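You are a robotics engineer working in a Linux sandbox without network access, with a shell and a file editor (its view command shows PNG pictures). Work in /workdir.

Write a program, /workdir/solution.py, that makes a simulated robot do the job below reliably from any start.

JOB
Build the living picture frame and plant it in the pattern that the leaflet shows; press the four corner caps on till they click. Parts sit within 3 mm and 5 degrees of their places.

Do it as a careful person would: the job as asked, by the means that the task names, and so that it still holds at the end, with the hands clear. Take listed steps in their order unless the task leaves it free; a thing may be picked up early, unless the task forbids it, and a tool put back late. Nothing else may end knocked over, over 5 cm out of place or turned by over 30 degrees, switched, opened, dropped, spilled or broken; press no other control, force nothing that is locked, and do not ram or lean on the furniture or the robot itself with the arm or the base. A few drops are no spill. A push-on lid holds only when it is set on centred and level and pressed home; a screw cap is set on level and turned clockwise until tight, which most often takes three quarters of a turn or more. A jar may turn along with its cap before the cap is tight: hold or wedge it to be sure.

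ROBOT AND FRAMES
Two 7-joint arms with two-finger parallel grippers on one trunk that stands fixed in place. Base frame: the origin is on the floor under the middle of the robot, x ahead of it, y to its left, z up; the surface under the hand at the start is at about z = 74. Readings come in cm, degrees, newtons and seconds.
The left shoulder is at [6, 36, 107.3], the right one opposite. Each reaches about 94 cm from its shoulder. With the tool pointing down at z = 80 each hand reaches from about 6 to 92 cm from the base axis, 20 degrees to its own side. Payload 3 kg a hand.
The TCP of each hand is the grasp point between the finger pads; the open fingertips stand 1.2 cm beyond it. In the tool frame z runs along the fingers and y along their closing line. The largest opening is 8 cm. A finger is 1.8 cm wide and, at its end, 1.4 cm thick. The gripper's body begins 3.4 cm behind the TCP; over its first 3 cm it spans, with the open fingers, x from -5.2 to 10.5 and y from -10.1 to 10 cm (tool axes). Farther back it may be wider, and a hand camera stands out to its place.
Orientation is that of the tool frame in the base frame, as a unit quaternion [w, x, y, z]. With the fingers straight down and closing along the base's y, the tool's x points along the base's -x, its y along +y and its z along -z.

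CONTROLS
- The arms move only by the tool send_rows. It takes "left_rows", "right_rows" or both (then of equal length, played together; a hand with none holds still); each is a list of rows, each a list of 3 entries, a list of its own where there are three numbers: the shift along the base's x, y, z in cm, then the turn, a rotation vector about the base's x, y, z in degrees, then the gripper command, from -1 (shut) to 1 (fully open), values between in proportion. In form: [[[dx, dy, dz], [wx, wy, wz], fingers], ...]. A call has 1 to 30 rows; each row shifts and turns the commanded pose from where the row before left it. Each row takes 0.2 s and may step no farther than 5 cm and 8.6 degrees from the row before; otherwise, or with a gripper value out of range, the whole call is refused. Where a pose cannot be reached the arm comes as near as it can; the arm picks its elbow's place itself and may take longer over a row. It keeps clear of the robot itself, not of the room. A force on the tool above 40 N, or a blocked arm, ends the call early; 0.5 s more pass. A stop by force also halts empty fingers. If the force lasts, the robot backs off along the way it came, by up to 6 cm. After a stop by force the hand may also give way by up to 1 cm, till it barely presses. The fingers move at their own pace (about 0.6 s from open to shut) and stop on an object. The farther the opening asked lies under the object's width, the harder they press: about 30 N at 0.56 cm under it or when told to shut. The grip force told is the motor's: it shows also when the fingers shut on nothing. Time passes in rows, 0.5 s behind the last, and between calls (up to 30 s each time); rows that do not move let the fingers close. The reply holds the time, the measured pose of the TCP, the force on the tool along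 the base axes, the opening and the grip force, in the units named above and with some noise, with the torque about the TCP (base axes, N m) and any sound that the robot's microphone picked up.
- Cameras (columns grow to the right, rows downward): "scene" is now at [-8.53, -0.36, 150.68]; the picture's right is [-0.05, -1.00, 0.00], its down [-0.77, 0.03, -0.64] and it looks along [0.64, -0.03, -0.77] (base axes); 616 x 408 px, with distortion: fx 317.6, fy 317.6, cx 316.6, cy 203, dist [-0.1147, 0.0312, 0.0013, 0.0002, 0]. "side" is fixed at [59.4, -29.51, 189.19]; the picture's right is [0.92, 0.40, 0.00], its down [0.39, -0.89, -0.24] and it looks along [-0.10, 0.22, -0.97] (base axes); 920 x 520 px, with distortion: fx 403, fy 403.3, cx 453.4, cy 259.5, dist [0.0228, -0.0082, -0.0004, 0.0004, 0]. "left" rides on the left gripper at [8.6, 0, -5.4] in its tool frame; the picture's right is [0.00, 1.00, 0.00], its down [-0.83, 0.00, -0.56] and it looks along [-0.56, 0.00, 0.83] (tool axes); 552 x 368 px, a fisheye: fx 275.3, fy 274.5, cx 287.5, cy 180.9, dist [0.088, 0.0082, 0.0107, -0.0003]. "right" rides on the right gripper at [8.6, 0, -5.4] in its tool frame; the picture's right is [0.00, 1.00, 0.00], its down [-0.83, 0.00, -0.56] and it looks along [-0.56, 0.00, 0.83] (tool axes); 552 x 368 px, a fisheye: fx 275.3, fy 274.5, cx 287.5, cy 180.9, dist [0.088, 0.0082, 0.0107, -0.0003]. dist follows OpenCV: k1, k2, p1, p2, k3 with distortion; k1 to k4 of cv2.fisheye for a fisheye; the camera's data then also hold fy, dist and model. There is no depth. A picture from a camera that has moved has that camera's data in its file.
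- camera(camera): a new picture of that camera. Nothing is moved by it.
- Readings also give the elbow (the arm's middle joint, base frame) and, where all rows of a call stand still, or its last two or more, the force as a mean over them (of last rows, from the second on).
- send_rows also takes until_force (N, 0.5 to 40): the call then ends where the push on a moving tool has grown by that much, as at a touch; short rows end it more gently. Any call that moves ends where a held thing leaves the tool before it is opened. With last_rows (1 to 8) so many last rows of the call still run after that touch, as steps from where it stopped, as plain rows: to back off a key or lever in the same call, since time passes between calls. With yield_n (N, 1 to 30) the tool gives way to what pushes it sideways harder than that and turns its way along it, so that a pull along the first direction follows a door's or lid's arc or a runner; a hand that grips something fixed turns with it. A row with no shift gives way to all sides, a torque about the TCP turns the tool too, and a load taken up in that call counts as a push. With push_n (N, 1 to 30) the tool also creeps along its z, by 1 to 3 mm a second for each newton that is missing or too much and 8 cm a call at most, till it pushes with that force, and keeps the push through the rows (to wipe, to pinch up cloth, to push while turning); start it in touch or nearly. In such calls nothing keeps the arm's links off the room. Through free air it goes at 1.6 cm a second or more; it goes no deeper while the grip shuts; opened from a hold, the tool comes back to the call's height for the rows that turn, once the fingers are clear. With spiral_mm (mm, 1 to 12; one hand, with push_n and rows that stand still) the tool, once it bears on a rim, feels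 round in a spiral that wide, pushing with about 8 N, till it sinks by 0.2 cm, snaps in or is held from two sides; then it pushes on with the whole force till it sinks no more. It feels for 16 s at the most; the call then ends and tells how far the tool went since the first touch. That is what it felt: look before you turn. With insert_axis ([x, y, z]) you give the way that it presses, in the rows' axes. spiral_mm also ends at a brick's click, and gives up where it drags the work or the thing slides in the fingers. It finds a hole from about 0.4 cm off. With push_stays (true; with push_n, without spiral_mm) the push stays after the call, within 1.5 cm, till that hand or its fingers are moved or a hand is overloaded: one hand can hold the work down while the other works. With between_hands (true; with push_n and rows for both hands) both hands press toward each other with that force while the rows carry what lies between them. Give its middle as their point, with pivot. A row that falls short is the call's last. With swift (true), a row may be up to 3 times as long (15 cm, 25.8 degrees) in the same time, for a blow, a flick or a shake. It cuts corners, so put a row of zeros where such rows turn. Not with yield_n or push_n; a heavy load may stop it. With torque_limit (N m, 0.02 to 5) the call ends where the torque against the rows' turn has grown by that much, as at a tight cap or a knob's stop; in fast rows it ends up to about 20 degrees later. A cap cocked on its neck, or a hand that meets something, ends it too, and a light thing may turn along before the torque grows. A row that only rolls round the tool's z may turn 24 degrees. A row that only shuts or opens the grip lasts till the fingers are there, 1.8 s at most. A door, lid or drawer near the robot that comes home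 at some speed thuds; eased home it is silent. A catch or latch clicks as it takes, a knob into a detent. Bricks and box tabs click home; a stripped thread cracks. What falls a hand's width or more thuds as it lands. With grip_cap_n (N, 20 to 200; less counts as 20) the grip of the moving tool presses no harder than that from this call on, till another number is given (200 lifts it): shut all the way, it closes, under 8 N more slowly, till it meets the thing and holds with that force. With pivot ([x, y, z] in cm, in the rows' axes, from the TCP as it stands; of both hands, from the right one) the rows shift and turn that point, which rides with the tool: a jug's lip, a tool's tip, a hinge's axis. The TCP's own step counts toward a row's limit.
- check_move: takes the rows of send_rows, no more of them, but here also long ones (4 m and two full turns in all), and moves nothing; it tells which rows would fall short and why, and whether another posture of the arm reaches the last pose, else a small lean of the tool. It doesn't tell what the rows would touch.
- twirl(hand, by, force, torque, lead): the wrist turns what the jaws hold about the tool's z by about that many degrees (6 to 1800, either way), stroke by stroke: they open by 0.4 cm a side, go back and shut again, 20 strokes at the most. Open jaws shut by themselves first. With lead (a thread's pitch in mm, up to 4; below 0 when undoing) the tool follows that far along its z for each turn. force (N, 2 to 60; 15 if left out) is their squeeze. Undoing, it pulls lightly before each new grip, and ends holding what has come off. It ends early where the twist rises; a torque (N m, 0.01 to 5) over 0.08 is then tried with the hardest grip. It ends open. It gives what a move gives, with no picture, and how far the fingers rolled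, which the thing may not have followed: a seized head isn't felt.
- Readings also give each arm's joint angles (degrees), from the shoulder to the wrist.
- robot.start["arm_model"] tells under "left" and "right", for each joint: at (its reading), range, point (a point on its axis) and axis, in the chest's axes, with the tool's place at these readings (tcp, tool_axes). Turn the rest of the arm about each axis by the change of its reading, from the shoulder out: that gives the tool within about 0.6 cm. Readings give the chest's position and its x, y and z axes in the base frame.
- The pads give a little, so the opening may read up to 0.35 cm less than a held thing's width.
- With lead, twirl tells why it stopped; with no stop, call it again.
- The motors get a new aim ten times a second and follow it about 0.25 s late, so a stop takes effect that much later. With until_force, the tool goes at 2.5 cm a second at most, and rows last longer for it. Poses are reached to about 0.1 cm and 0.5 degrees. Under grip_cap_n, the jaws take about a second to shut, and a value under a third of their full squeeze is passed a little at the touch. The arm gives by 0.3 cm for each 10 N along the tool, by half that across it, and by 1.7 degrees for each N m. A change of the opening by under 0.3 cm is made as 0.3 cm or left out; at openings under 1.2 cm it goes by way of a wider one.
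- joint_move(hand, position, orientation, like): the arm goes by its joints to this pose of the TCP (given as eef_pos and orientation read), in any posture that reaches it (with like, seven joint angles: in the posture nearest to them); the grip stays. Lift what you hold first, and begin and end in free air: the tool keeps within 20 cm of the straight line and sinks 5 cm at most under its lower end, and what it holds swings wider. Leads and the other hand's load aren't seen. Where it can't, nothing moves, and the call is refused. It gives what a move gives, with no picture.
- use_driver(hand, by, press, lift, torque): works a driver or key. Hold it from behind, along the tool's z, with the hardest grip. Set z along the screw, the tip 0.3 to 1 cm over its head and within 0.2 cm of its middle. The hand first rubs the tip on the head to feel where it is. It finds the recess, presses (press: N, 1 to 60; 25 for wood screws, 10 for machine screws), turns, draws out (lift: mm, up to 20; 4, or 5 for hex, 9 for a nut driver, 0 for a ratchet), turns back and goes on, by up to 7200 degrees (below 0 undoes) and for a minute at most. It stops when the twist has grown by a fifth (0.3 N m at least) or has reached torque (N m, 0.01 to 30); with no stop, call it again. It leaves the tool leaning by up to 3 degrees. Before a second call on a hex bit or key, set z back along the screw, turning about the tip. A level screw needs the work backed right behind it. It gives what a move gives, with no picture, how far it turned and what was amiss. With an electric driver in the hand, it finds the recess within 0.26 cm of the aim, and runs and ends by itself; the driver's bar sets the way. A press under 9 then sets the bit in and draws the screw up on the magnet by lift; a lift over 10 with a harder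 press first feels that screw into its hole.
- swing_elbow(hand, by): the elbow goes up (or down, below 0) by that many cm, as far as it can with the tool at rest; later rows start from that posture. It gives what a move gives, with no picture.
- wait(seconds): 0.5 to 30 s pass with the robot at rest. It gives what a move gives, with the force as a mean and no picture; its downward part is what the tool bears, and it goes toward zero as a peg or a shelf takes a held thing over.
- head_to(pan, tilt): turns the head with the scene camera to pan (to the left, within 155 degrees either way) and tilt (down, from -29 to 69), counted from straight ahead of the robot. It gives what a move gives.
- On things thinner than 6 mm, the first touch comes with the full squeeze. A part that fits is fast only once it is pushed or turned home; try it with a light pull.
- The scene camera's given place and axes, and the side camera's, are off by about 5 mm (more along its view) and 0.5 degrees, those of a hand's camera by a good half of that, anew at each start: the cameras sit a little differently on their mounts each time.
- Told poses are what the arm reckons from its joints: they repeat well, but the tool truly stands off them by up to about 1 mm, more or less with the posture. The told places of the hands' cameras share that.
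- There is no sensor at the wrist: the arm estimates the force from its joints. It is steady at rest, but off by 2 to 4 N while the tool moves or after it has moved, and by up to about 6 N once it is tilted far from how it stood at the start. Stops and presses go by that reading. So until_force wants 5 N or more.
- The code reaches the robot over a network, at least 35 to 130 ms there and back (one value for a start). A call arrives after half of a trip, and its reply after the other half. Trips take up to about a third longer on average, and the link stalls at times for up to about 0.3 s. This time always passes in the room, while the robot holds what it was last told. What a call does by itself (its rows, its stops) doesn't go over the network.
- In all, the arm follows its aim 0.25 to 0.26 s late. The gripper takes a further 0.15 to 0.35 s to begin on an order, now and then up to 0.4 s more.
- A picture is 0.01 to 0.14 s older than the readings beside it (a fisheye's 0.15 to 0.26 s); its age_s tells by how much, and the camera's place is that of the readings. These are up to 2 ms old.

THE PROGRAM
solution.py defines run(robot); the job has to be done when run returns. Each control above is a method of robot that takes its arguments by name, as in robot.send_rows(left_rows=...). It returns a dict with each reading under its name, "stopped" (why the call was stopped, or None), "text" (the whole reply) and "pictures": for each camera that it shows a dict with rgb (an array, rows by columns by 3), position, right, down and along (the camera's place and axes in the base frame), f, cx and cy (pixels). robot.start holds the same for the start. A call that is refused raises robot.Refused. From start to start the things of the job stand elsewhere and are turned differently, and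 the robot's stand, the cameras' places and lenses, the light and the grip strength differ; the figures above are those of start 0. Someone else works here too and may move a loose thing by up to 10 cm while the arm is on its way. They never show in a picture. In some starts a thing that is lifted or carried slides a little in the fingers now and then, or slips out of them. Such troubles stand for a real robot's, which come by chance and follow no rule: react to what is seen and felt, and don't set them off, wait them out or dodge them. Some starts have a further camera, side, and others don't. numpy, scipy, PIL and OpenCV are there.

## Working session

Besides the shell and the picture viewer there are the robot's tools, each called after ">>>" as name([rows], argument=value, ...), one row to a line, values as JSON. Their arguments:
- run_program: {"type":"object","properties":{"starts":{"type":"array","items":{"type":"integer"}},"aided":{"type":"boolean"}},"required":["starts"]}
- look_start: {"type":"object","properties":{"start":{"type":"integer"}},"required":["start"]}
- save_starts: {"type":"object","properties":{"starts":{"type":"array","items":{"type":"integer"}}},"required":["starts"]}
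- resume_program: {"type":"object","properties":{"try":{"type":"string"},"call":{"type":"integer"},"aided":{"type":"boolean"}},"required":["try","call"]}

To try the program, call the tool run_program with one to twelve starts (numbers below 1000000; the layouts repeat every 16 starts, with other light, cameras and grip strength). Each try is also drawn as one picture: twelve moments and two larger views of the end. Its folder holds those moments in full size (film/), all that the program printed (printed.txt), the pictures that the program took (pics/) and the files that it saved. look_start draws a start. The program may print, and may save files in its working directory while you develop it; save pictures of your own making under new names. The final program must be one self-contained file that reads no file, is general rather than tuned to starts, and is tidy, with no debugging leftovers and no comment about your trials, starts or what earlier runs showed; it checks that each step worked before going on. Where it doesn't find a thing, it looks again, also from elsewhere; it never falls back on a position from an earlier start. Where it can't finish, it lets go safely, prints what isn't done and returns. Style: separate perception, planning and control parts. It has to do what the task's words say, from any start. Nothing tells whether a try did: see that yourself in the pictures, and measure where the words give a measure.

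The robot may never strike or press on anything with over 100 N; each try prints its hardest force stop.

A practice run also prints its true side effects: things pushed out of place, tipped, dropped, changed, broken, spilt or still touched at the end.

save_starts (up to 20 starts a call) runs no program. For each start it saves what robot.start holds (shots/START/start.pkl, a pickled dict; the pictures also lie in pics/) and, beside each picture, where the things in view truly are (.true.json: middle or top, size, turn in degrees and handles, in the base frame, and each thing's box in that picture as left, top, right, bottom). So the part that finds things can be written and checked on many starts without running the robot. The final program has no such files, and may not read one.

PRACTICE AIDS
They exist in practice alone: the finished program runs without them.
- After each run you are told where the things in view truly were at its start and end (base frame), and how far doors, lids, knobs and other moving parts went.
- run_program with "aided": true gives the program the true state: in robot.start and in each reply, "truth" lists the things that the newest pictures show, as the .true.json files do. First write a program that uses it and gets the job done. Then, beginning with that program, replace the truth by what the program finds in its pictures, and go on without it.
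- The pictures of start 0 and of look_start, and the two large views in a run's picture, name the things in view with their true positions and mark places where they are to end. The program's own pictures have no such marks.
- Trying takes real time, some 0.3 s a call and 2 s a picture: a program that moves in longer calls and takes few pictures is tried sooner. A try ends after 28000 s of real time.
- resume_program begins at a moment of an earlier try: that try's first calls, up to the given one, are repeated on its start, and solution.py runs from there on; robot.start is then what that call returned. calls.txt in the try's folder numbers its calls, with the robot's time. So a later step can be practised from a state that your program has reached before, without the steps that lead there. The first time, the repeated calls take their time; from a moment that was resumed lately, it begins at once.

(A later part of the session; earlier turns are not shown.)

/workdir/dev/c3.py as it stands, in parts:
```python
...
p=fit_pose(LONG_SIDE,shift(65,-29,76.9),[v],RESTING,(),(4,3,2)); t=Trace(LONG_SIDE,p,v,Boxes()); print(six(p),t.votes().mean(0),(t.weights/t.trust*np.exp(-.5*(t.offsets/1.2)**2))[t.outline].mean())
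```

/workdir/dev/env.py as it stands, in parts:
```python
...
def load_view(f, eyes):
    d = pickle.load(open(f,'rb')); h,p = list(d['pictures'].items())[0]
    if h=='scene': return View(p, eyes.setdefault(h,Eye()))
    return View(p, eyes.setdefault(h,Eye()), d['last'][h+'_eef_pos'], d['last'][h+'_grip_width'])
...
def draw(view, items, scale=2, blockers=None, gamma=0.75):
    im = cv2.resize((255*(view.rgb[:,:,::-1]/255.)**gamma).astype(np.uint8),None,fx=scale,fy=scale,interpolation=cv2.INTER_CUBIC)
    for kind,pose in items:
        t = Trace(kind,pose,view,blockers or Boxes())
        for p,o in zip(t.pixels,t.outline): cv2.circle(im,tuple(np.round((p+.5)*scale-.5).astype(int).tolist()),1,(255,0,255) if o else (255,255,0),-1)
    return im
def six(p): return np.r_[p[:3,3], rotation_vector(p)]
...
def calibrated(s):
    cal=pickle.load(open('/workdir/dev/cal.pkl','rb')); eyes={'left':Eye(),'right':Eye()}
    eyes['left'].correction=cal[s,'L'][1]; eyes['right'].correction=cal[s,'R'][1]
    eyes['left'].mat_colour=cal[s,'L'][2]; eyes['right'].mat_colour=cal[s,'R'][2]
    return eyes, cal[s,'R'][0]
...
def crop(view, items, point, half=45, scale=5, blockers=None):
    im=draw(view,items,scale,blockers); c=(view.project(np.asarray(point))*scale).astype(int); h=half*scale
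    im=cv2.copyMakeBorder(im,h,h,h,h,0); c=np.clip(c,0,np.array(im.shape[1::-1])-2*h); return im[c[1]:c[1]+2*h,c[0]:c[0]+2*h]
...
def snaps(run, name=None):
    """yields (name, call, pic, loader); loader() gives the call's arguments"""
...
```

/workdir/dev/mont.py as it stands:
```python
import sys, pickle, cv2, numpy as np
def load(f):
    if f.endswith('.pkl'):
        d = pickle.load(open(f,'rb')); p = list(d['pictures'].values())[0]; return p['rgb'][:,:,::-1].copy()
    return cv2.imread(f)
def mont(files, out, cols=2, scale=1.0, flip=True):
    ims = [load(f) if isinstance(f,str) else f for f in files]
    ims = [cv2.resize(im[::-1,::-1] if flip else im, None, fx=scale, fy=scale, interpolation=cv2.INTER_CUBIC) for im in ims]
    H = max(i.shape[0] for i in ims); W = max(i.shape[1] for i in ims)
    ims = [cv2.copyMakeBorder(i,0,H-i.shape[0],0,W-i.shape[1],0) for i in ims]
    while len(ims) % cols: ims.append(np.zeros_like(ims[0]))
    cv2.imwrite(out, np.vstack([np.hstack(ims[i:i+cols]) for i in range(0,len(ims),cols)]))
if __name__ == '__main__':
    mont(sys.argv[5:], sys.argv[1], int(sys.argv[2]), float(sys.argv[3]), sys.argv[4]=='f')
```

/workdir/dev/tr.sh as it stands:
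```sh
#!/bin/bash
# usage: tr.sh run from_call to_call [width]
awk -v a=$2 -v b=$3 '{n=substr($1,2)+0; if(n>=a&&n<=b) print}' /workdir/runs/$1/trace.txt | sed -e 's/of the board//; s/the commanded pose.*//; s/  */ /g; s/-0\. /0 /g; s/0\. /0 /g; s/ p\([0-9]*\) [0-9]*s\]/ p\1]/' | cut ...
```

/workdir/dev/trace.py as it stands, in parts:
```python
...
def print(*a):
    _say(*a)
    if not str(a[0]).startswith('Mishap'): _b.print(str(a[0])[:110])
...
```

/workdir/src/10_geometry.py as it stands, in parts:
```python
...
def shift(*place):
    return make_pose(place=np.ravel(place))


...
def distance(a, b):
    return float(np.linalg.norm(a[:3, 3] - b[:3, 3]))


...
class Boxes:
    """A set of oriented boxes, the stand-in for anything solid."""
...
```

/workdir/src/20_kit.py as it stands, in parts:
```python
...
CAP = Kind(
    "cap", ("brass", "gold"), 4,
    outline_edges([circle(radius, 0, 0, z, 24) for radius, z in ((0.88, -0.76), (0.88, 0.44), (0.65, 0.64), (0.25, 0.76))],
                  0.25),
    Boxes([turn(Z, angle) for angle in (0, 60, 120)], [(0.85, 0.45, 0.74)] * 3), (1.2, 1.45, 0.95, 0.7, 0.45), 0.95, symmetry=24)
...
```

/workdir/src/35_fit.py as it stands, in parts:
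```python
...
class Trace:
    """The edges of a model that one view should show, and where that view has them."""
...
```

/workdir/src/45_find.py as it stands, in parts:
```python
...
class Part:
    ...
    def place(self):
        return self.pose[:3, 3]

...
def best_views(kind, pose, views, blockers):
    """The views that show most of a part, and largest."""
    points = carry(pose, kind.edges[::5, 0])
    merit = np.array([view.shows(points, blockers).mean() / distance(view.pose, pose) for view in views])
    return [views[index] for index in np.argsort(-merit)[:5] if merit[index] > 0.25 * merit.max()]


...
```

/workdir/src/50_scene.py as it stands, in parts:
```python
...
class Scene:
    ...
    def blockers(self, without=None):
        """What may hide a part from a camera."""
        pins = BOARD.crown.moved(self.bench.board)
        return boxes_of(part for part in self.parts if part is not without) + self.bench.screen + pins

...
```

View /workdir/runs/019_start0/film.png

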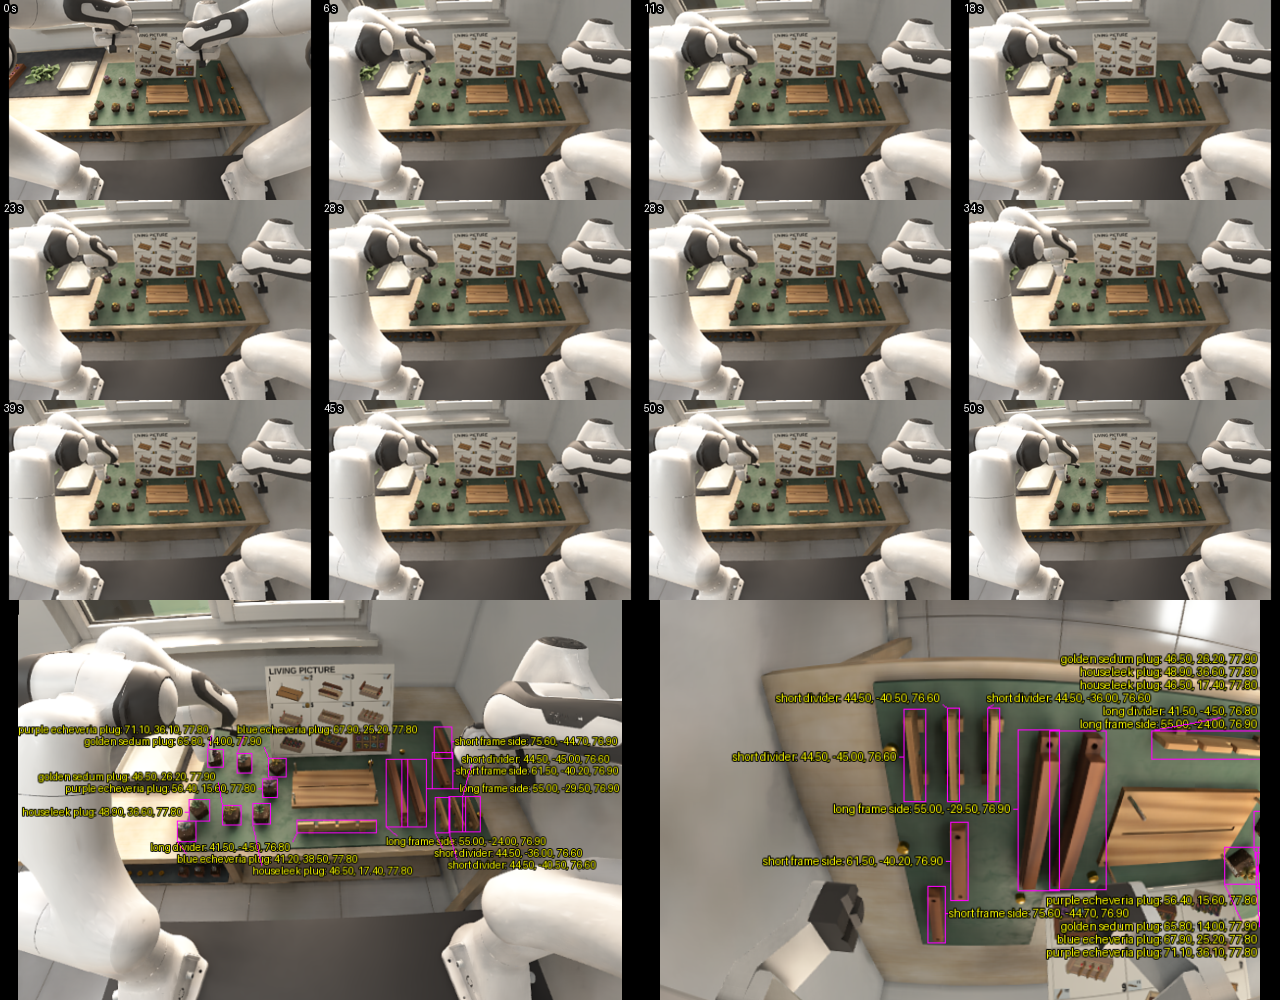

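View /tmp/pv.png

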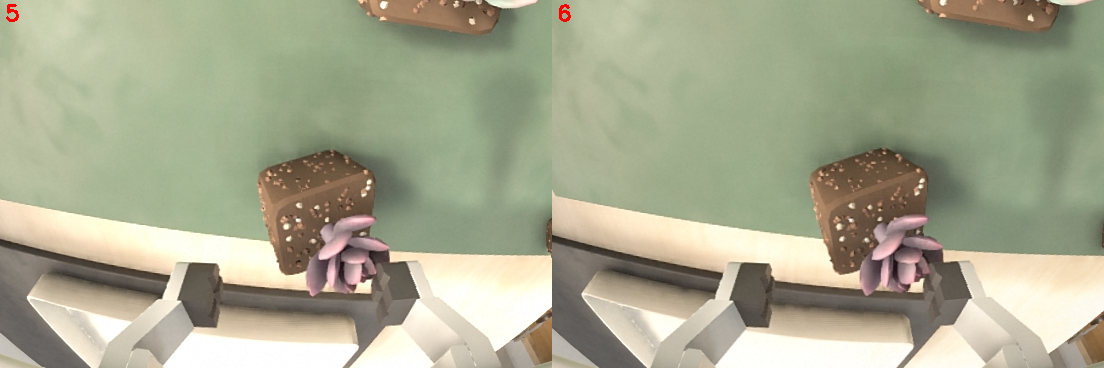

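```bash
cd /workdir; cat dev/env.py | head -120; cat dev/t14.py; cat dev/t8.py
```

```text
import os
os.environ['OMP_NUM_THREADS']='1'; os.environ['OPENBLAS_NUM_THREADS']='1'
import sys, glob, pickle, json, time
sys.path.insert(0,'/workdir/dev')
for _f in sorted(glob.glob('/workdir/src/*.py')): exec(compile(open(_f).read(), _f, 'exec'), globals())
from mont import mont
np.set_printoptions(precision=2, suppress=True, linewidth=190)
def load_view(f, eyes):
    d = pickle.load(open(f,'rb')); h,p = list(d['pictures'].items())[0]
    if h=='scene': return View(p, eyes.setdefault(h,Eye()))
    return View(p, eyes.setdefault(h,Eye()), d['last'][h+'_eef_pos'], d['last'][h+'_grip_width'])
def truth(s): return json.load(open(f'/workdir/shots/{s%16}/pics/000_scene.true.json'))['things']
def true_board(s):
    c=[t for t in truth(s) if t['name']=='long divider'][0]['centre']; return shift(c[0]+15.5,c[1],76.1)
def draw(view, items, scale=2, blockers=None, gamma=0.75):
    im = cv2.resize((255*(view.rgb[:,:,::-1]/255.)**gamma).astype(np.uint8),None,fx=scale,fy=scale,interpolation=cv2.INTER_CUBIC)
    for kind,pose in items:
        t = Trace(kind,pose,view,blockers or Boxes())
        for p,o in zip(t.pixels,t.outline): cv2.circle(im,tuple(np.round((p+.5)*scale-.5).astype(int).tolist()),1,(255,0,255) if o else (255,255,0),-1)
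    return im
def six(p): return np.r_[p[:3,3], rotation_vector(p)]
STARTS=[17,18,19,20,21,25,27,30,31]
def kind_of(name):
    return LONG_SIDE if name=='long frame side' else SHORT_SIDE if name=='short frame side' else LONG_DIVIDER if name=='long divider' else SHORT_DIVIDER if name=='short divider' else PLUG if 'plug' in name else None
def true_parts(s):
    out=[]
    for t in truth(s):
        k=kind_of(t['name'])
        if k is None: continue
        p=shift(t['centre'])@turn(Z,t['yaw'])
        if k is PLUG: p=p@shift(0,0,1.5-t['size'][2]/2)
        out.append((k,p,t['name'],t['tilt']))
    return out
def calibrated(s):
    cal=pickle.load(open('/workdir/dev/cal.pkl','rb')); eyes={'left':Eye(),'right':Eye()}
    eyes['left'].correction=cal[s,'L'][1]; eyes['right'].correction=cal[s,'R'][1]
    eyes['left'].mat_colour=cal[s,'L'][2]; eyes['right'].mat_colour=cal[s,'R'][2]
    return eyes, cal[s,'R'][0]
PAL=dict(mat=(0,90,0),table=(230,230,230),grey=(130,130,130),red=(0,0,255),pale=(0,170,255),soil=(0,0,0),brass=(255,255,0),gold=(0,255,255),green=(100,255,100),blue=(255,80,0),purple=(255,0,200))
def classmap(v): return np.uint8(np.clip(sum(v.material(m)[...,None]*PAL[m] for m in MATERIALS),0,255))
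def DEBUG(*a): pass
def perr(kind,a,b):
    d=inverse(a)@b; ang=min(np.linalg.norm(rotation_vector(d@t)) for t in kind.twins); return np.r_[b[:3,3]-a[:3,3],ang]
def png_view(f, eye, opening):
    d=json.load(open(f[:-3]+'json')); d['rgb']=cv2.imread(f)[:,:,::-1]; v=View(d,eye)
    return View(d,eye,(v.told@inverse(CAMERA_MOUNT))[:3,3],opening)
def crop(view, items, point, half=45, scale=5, blockers=None):
    im=draw(view,items,scale,blockers); c=(view.project(np.asarray(point))*scale).astype(int); h=half*scale
    im=cv2.copyMakeBorder(im,h,h,h,h,0); c=np.clip(c,0,np.array(im.shape[1::-1])-2*h); return im[c[1]:c[1]+2*h,c[0]:c[0]+2*h]
def read_log(run):
    run=run if '/' in run else glob.glob(f'/workdir/runs/{run}*')[-1]
    out=[]; f=open(run+'/log.pkl','rb')
    while True:
        try: out.append(pickle.load(f))
        except EOFError: break
    fs=sorted(glob.glob(run+'/pics/*.png'),key=lambda f:int(os.path.basename(f).split('_')[0])); fs=[f for f in fs if not os.path.basename(f).startswith('000_')]
    for n,(name,kw,r) in enumerate(out):
        for c,p in (r.get('pictures') or {}).items():
            p['file']=run+f'/pics/000_{c}.png' if n==0 else fs.pop(0) if fs else None
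    return out

import io
def snaps(run, name=None):
    """yields (name, call, pic, loader); loader() gives the call's arguments"""
    run='/workdir/runs/'+run; f=open(run+'/snaps.pkl','rb')
    fs=sorted(glob.glob(run+'/pics/*.png'),key=lambda f:int(os.path.basename(f).split('_')[0])); fs=[x for x in fs if not os.path.basename(x).startswith('000_')]
    class U(pickle.Unpickler):
        def persistent_load(s,p):
            if p[0]=='class': return globals()[p[1]]
            if p[0]=='kind': return {k.name:k for k in KINDS+(BOARD,)}[p[1]]
            e=Eye(); e.correction=np.array(p[3]); e.mat_colour=np.array(p[4]); x=fs[p[1]-1]
            d=json.load(open(x[:-3]+'json')); d['rgb']=cv2.imread(x)[:,:,::-1]; v=View(d,e,*p[2]); v.pic=p[1]; v.file=x; return v
    while True:
        try: n,c,p,b=pickle.load(f)
        except EOFError: return
        if name is None or n==name: yield n,c,p,(lambda b=b: U(io.BytesIO(b)).load())
from t8 import *
s=int(sys.argv[1]); sc=make(s)
while (p:=plan_next(sc,arms)) and p.slot:
    sc.seat(p.slot,p.part); p.slot.clicked=True
cap=[p for p in sc.loose if p.kind is CAP][0]; print(six(cap.pose), p)
for q in sc.loose:
    if distance(q.pose,cap.pose)<16: print(q.kind.name,six(q.pose))
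ob=sc.obstacles(cap)
for g in grips_of(CAP):
    c,tw,op,sk=pick_options(arms[1],cap,g,ob); print('pick',np.isfinite(c).sum(),c.min())
    tools=(cap.pose@CAP.twins)[:,None]@g.tools; tools=tools.reshape(-1,4,4); st=arms[1].reach.strain(tools); ok=np.isfinite(st); print(' reach',ok.sum())
    for name,o in (('all',ob),('bench',sc.bench.solids),('parts',boxes_of(q for q in sc.parts if q is not cap))):
        gp=hand_boxes(g.width+0.7).clearance(o,tools[ok],1.0); print(' ',name,gp.max(initial=-9),(gp>0.1).sum())
    for i in np.argsort(c)[:3]: T=cap.pose@tw[i]@g.tools[i]; print('   ',c[i],six(T@POINTING_DOWN.T))
    pl=place_options(arms[1],CAP,g,slot_goals(sc.open_slots[0],sc.bench.board),ob)[0]; print(' place',np.isfinite(pl).sum(),(np.isfinite(pl)&np.isfinite(c)).sum())
print([six(x)[:2] for x in free_spots(sc,cap)])
from env import *
class A:
    def __init__(s,n,y): s.name=n; s.reach=Reach((6,y,107.3))
arms=[A('left',36),A('right',-36)]
PAT=['purple','blue','gold','green','green','gold','blue','purple']
CAPS={1:[(7.5,-44.2),(13.8,-23.6),(-4.6,-43.3),(11.9,-38)],2:[(-.6,-32.1),(-4.3,-16),(4.6,-29.4),(-19.6,-44,90)],3:[(21,-30.6),(2.7,-40),(2.4,-46.3),(-13.9,-44)],5:[(18.8,-28.3),(8.9,-44.9),(12.35,-12.1),(5.7,-41.2)],
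 9:[(19.2,-35.9),(15.7,-30),(18.5,-46.5),(-20,-46.2)],11:[(20.5,-42.4),(15.6,-38.4),(4.95,-16.3),(-19,-44,180)],14:[(19.4,-35.9),(16.9,-41.1),(-16,-45.85,90),(11.2,-15)],15:[(8.5,-38.6),(3.8,-37.8),(4.8,-44.5),(-8.8,-43.4)]}
def make(s):
    B=true_board(s); bench=Bench(B); bench.mat=(-21,34.5,-45,45); sc=Scene(bench); sc.adopt(PAT)
    for k,p,n,t in true_parts(s):
        if t: p=grounded(bench,k,p@turn(X,90)) if t==90 else raised(p,.2)
        sc.parts.append(Part(k,p,{'purple':'purple','blue':'blue','golden':'gold','houseleek':'green'}.get(n.split()[0],'')))
        if 'divider' in n: bench.add_stand(sc.parts[-1])
    for c in CAPS.get(s,[(-20,-28),(-19.5,-34),(-19.5,-39),(-19.5,-43)]): sc.parts.append(Part(CAP,grounded(bench,CAP,B@shift(c[0],c[1],0)@turn(Z,5*(len(c)>2))@turn(X,c[2] if len(c)>2 else 0))))
    return sc
def desc(leg,part):
    a,b=leg.tool_at(part),leg.goal@leg.grasp; r=leg.arm.reach
    return f'{leg.arm.name[0]} c{leg.cost:.1f} o{leg.opening:.1f} k{leg.skew:.0f} g{leg.grasp[:3,3].round(1).tolist()} yaw {r.yaw_and_roll(a)[0]:.0f}>{r.yaw_and_roll(b)[0]:.0f} tilt {angle_between(a[:3,2],-Z):.0f}>{angle_between(b[:3,2],-Z):.0f}'
if __name__=='__main__':
  pass
  for s in [int(a) for a in sys.argv[2:]] or range(16):
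    sc=make(s); T=time.time(); n=0
    while todo:=sc.open_slots:
            t=time.time(); p=plan_next(sc,arms); n+=1
            if p is None or n>30: print(s,'STUCK',todo[0],'%.1fs'%(time.time()-t)); break
            odd=not p.slot or len(p.legs)>1 or p.legs[0].cost>5
            if odd or sys.argv[1]=='v': print(s,str(p.slot).replace(' of the board','') if p.slot else 'stage '+p.part.kind.name+str(p.legs[-1].goal[:2,3]),*[desc(l,p.part) for l in p.legs],'%.1fs'%(time.time()-t))
            if p.slot: sc.seat(p.slot,p.part); p.slot.clicked=True
            else: p.part.pose=laid_flat(sc.bench,p.part.kind,p.legs[-1].goal)
    print(s,'moves',n,'%.1fs'%(time.time()-T))
```

```bash
cd /workdir; cat > /tmp/c.py <<'E'
import sys; sys.path.insert(0,'/workdir/dev')
from env import *
ims=[]
for run,pt in (('015_start9',(52.1,-45.4)),('015_start14',(51,-45.3))):
    S=[l() for n,c,p,l in snaps(run,'search')]; sc=next(snaps(run,'plan'),None)
    views=S[0][1]; scene=(sc[3]()[0] if sc else S[-1][0])
    caps=[p for p in scene.parts if p.kind is CAP]; cap=min(caps,key=lambda c:np.linalg.norm(c.place[:2]-pt))
    print(run,[six(c.pose) for c in caps], scene.bench.mat, six(scene.bench.site))
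    print([(p.kind.name,six(p.pose)) for p in scene.parts if distance(p.pose,cap.pose)<12])
    for v in best_views(CAP,cap.pose,views,Boxes())[:3]:
        ims.append(crop(v,[],cap.place,25,7)); print(v.pic,distance(v.pose,cap.pose))
cv2.imwrite('/tmp/pv.png',np.vstack([np.hstack(ims[:3]),np.hstack(ims[3:6])]))
E
python3 /tmp/c.py
```

```text
015_start9 [array([ 91.24, -35.34,  75.68,  -0.  ,  -0.01, -11.62]), array([  52.14,  -45.41,   74.75, -100.07, -149.62,    0.01]), array([ 87.77, -29.44,  75.67,  -0.01,   0.  ,  82.62]), array([ 90.54, -45.89,  74.76,  -0.  ,  -0.  , -84.07])] [-21.12  34.88 -45.12  44.88] [72.02  0.53 76.1   0.    0.06 -0.28]
[('short divider', array([ 59.47, -39.95,  76.63,  -0.03,   0.02, 179.67])), ('cap', array([  52.14,  -45.41,   74.75, -100.07, -149.62,    0.01]))]
16 30.096052556828624
15 36.01693148778141
20 42.543492118731606
015_start14 [array([ 86.39, -35.41,  75.66,  -0.01,  -0.01, 140.89]), array([ 83.79, -40.63,  75.66,  -0.01,  -0.01,  51.07]), array([ 51.02, -45.56,  74.9 ,  90.01,   0.26,   0.26]), array([ 78.16, -14.49,  75.69,   0.  ,  -0.  , -37.18])] [-21.12  34.62 -44.88  44.88] [67.03  0.5  76.12  0.02  0.09  0.05]
[('short divider', array([  54.5 ,  -35.52,   76.61,    0.01,   -0.02, -179.92])), ('short divider', array([ 54.5 , -40.03,  76.61,  -0.04,  -0.01,   0.03])), ('cap', array([ 51.02, -45.56,  74.9 ,  90.01,   0.26,   0.26]))]
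16 30.530659255748382
15 36.667588417831055
17 30.75509790820943
```

View /tmp/pv.png

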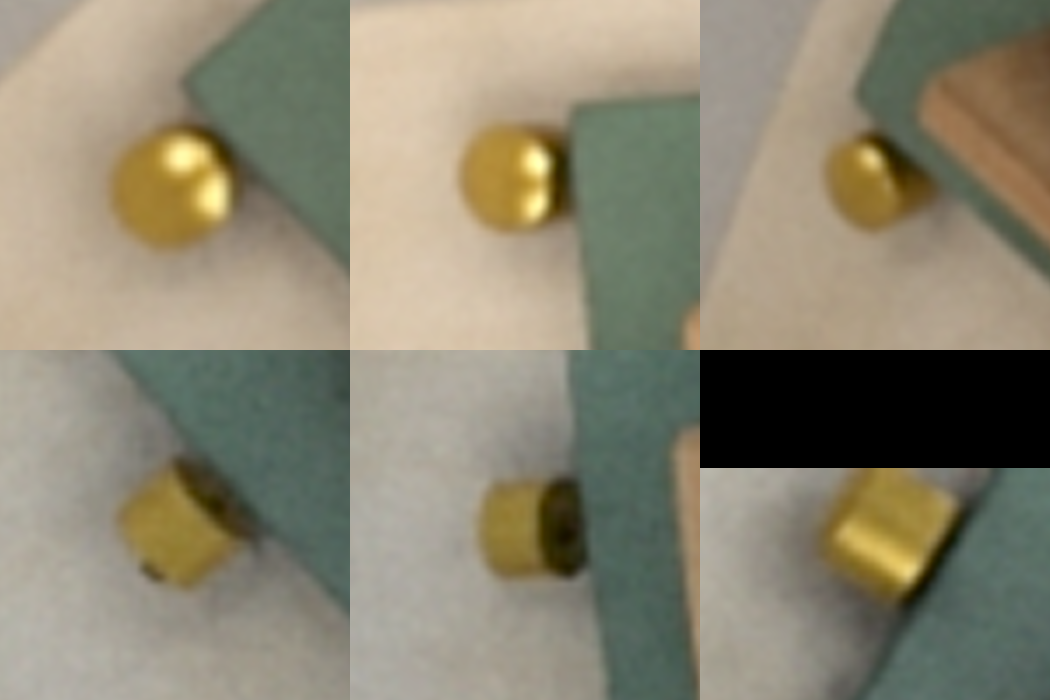

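```bash
cd /workdir; cat > /tmp/c.py <<'E'
import sys; sys.path.insert(0,'/workdir/dev')
from env import *
ims=[]
for s,pt in ((27,(-19,-44)),(18,(-19.6,-44))):
    eyes,B=calibrated(s); views=[load_view(f,eyes) for f in sorted(glob.glob(f'/workdir/runs/008_start{s}/surR*.pkl'))]
    pose=B@shift(*pt,-0.5)
    vs=best_views(CAP,pose,views,Boxes())[:3]
    ims.append(np.hstack([crop(v,[],pose[:3,3],25,7) for v in (vs*3)[:3]])); print([distance(v.pose,pose) for v in vs])
cv2.imwrite('/tmp/pv.png',np.vstack(ims))
E
python3 /tmp/c.py
```

```text
[35.612691104165, 27.702420798108964]
[34.9344454758447]
```

View /tmp/pv.png

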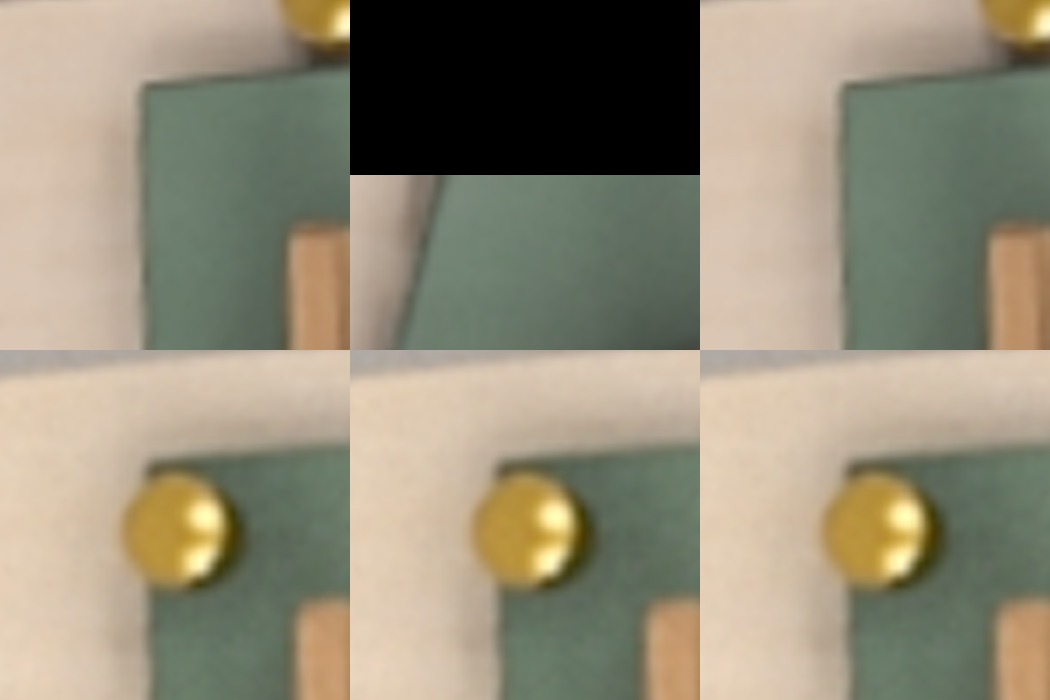

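```bash
cd /workdir; dev/tr.sh 015_start0 215 345 170; echo; dev/tr.sh 015_start15 195 262 170
```

```text
[216 p39] !! ['heard: snap'] None
[220 p39] PLAN 3.8s cap [73.0, -29.7, 75.7] t0 -> cap at x 6.4, y -12.2 r c0.8 o4.0 k0 g[-0.0, -0.0, 0.8] yaw 24>15 tilt 0>0
[223 p40] track True [-0.04 0.02 0 0.01 0 -0.43] sup 0.90
[228 p40] Mishap: the fingers did not close on the cap.
[244 p44] search 0.9s dropped [] new ['cap [65.6, -28.7, 75.7] t0'] missing [] MB 276
[244 p44] PLAN 4.3s cap [65.6, -28.7, 75.7] t0 -> cap at x 6.4, y -12.2 r c0.8 o4.0 k0 g[-0.0, 0.0, 0.8] yaw 2>15 tilt 0>0
[247 p45] track True [ 0.02 -0.02 0.01 0 0 -0.02] sup 0.89
[252 p45] hold 1.68
[257 p46] held [-0.01 0 0 -0.09 -0.12 0 ] sup 0.78
[257 p46] board [ 0.03 0.04 -0.03] 0.82 [ 0.05 -0.2 -0.2 ]
[261 p46] lined [0.02 0.06] [-0.03 -0.25 -0.19]
[262 p46] rise 0.17 [0.02 0.02] F [-1. -0.7 0.6]
[265 p46] !! ['heard: snap'] None
[269 p46] PLAN 3.9s cap [67.7, -17.6, 75.7] t0 -> cap at x -6.4, y 12.2 r c0.8 o4.0 k0 g[0.0, 0.0, 0.8] yaw -10>45 tilt 0>0
[272 p47] track False [0 0 0 0 0 0.] sup 0.24
[272 p47] Mishap: the cap is no longer where it was.
[288 p51] search 0.9s dropped [] new ['cap [67.6, -17.6, 75.7] t0'] missing [] MB 276
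[288 p51] PLAN 3.2s cap [67.6, -17.6, 75.7] t0 -> cap at x -6.4, y 12.2 r c0.8 o4.0 k0 g[-0.0, 0.0, 0.8] yaw -1>45 tilt 0>0
[291 p52] track True [ 0.05 0.01 0 0 0 0.47] sup 0.88
[296 p52] hold 1.70
[301 p53] held [ 0.03 0.01 -0.08 -0.23 -0.28 -0.21] sup 0.85
[301 p53] board [ 0.04 -0.02 -0.07] 0.74 [ 0.09 -0.16 -0.23]
[305 p53] lined [-0.03 0 ] [-0.22 0.11 0.11]
[306 p53] rise 0.19 [-0.04 0 ] F [-0.8 -1.4 3.3]
[309 p53] !! ['heard: snap'] None
[313 p53] PLAN 1.2s cap [44.3, -48.2, 75.7] t0 -> cap at x -6.4, y -12.2 r c1.0 o4.0 k0 g[-0.0, 0.0, 0.8] yaw -89>30 tilt 0>0
[317 p54] track True [ 0.07 -0.03 0.01 -0.01 0 0.03] sup 0.78
[322 p54] hold 1.66
[328 p55] held [ 0.07 0.01 -0.09 -0.13 -0.34 0 ] sup 0.88
[328 p55] board [ 0.04 0.02 -0.05] 0.79 [ 0.12 -0.18 -0.31]
[332 p55] lined [-0.03 0.05] [-0.17 -0.15 0.09]
[333 p55] rise 0.24 [-0.06 -0.04] F [-1.2 -0.9 1.9]
[335 p55] !! ['heard: snap'] None
[339 p55] PLAN 0.7s long divider [41.5, -4.4, 76.8] t0 -> long divider at x 0.0, y 0.0 r c0.6 o3.0 k0 g[3.5, -0.0, 0.9] yaw 90>90 tilt 0>0
[343 p56] track True [ 0.03 0.01 0.01 0.02 0.06 -0.14] sup 0.89

[199 p38] hold 1.71
[204 p39] held [ 0.02 -0.01 -0.08 0.03 0.57 -0.09] sup 0.86
[204 p39] board [ 0.09 -0.14 -0.01] 0.64 [-0.16 0.13 -0.15]
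[208 p39] lined [ 0.01 -0.04] [-0.02 0.23 0.02]
[209 p39] !! ['heard: snap'] stopped in row 6 (right hand): the force on the tool changed by as much as was asked; 
[210 p39] spiral None ["right joints allow a turn about the tool's z of: [140.0, -230.0]", 'the right tool went since the first touch: [0.16, -0.09, -0.07]']
[210 p39] rise 0.04 [0.21 0.01] F [-0.1 6.3 5.6]
[214 p39] PLAN 2.9s cap [75.8, -47.3, 75.6] t0 -> cap at x 6.4, y -12.2 r c0.8 o4.0 k0 g[-0.0, 0.0, 0.8] yaw -9>15 tilt 0>0
[217 p40] track True [ 0 0.02 0 0 0 0.13] sup 0.89
[222 p40] hold 1.65
[228 p41] held [-0.01 0 0 -0.08 -0.16 -0.02] sup 0.79
[228 p41] board None 0.36 [-0.07 -0.02 -0.16]
[228 p41] Mishap: the board is not where it was.
[247 p45] examine False 3 [-0.05 0.19 0.86] [0.88 6.65]
[247 p45] search 1.0s dropped [] new ['cap [71.9, -32.5, 75.6] t0'] missing [] MB 276
[260 p49] board [0 0 0.] 0.86 [-0.07 -0.02 -0.16]
[260 p49] among 4.6s [ 0.66 -0.19 2.01]
[260 p49] search 0.4s dropped [] new [] missing [] MB 276
[260 p49] PLAN 3.1s cap [76.8, -54.0, 75.6] t0 -> cap at x 6.4, y -12.2 r c0.9 o4.0 k0 g[-0.0, 0.0, 0.8] yaw -13>17 tilt 0>0
```

```bash
cd /workdir; cat > /tmp/c.py <<'E'
import sys; sys.path.insert(0,'/workdir/dev')
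from env import *
ims=[]
for n,c,p,l in snaps('015_start0','track'):
    if p in (47,52):
        sc,part,v=l()[:3]; ims.append(draw(v,[(part.kind,part.pose)],1,sc.blockers(part))); print(p,six(part.pose),Trace(part.kind,part.pose,v,sc.blockers(part)).outline.sum())
cv2.imwrite('/tmp/pv.png',np.hstack(ims))
E
python3 /tmp/c.py
```

```text
47 [ 67.65 -17.57  75.69   0.    -0.01 139.76] 4
52 [ 67.6  -17.59  75.7    0.    -0.    -0.95] 15
```

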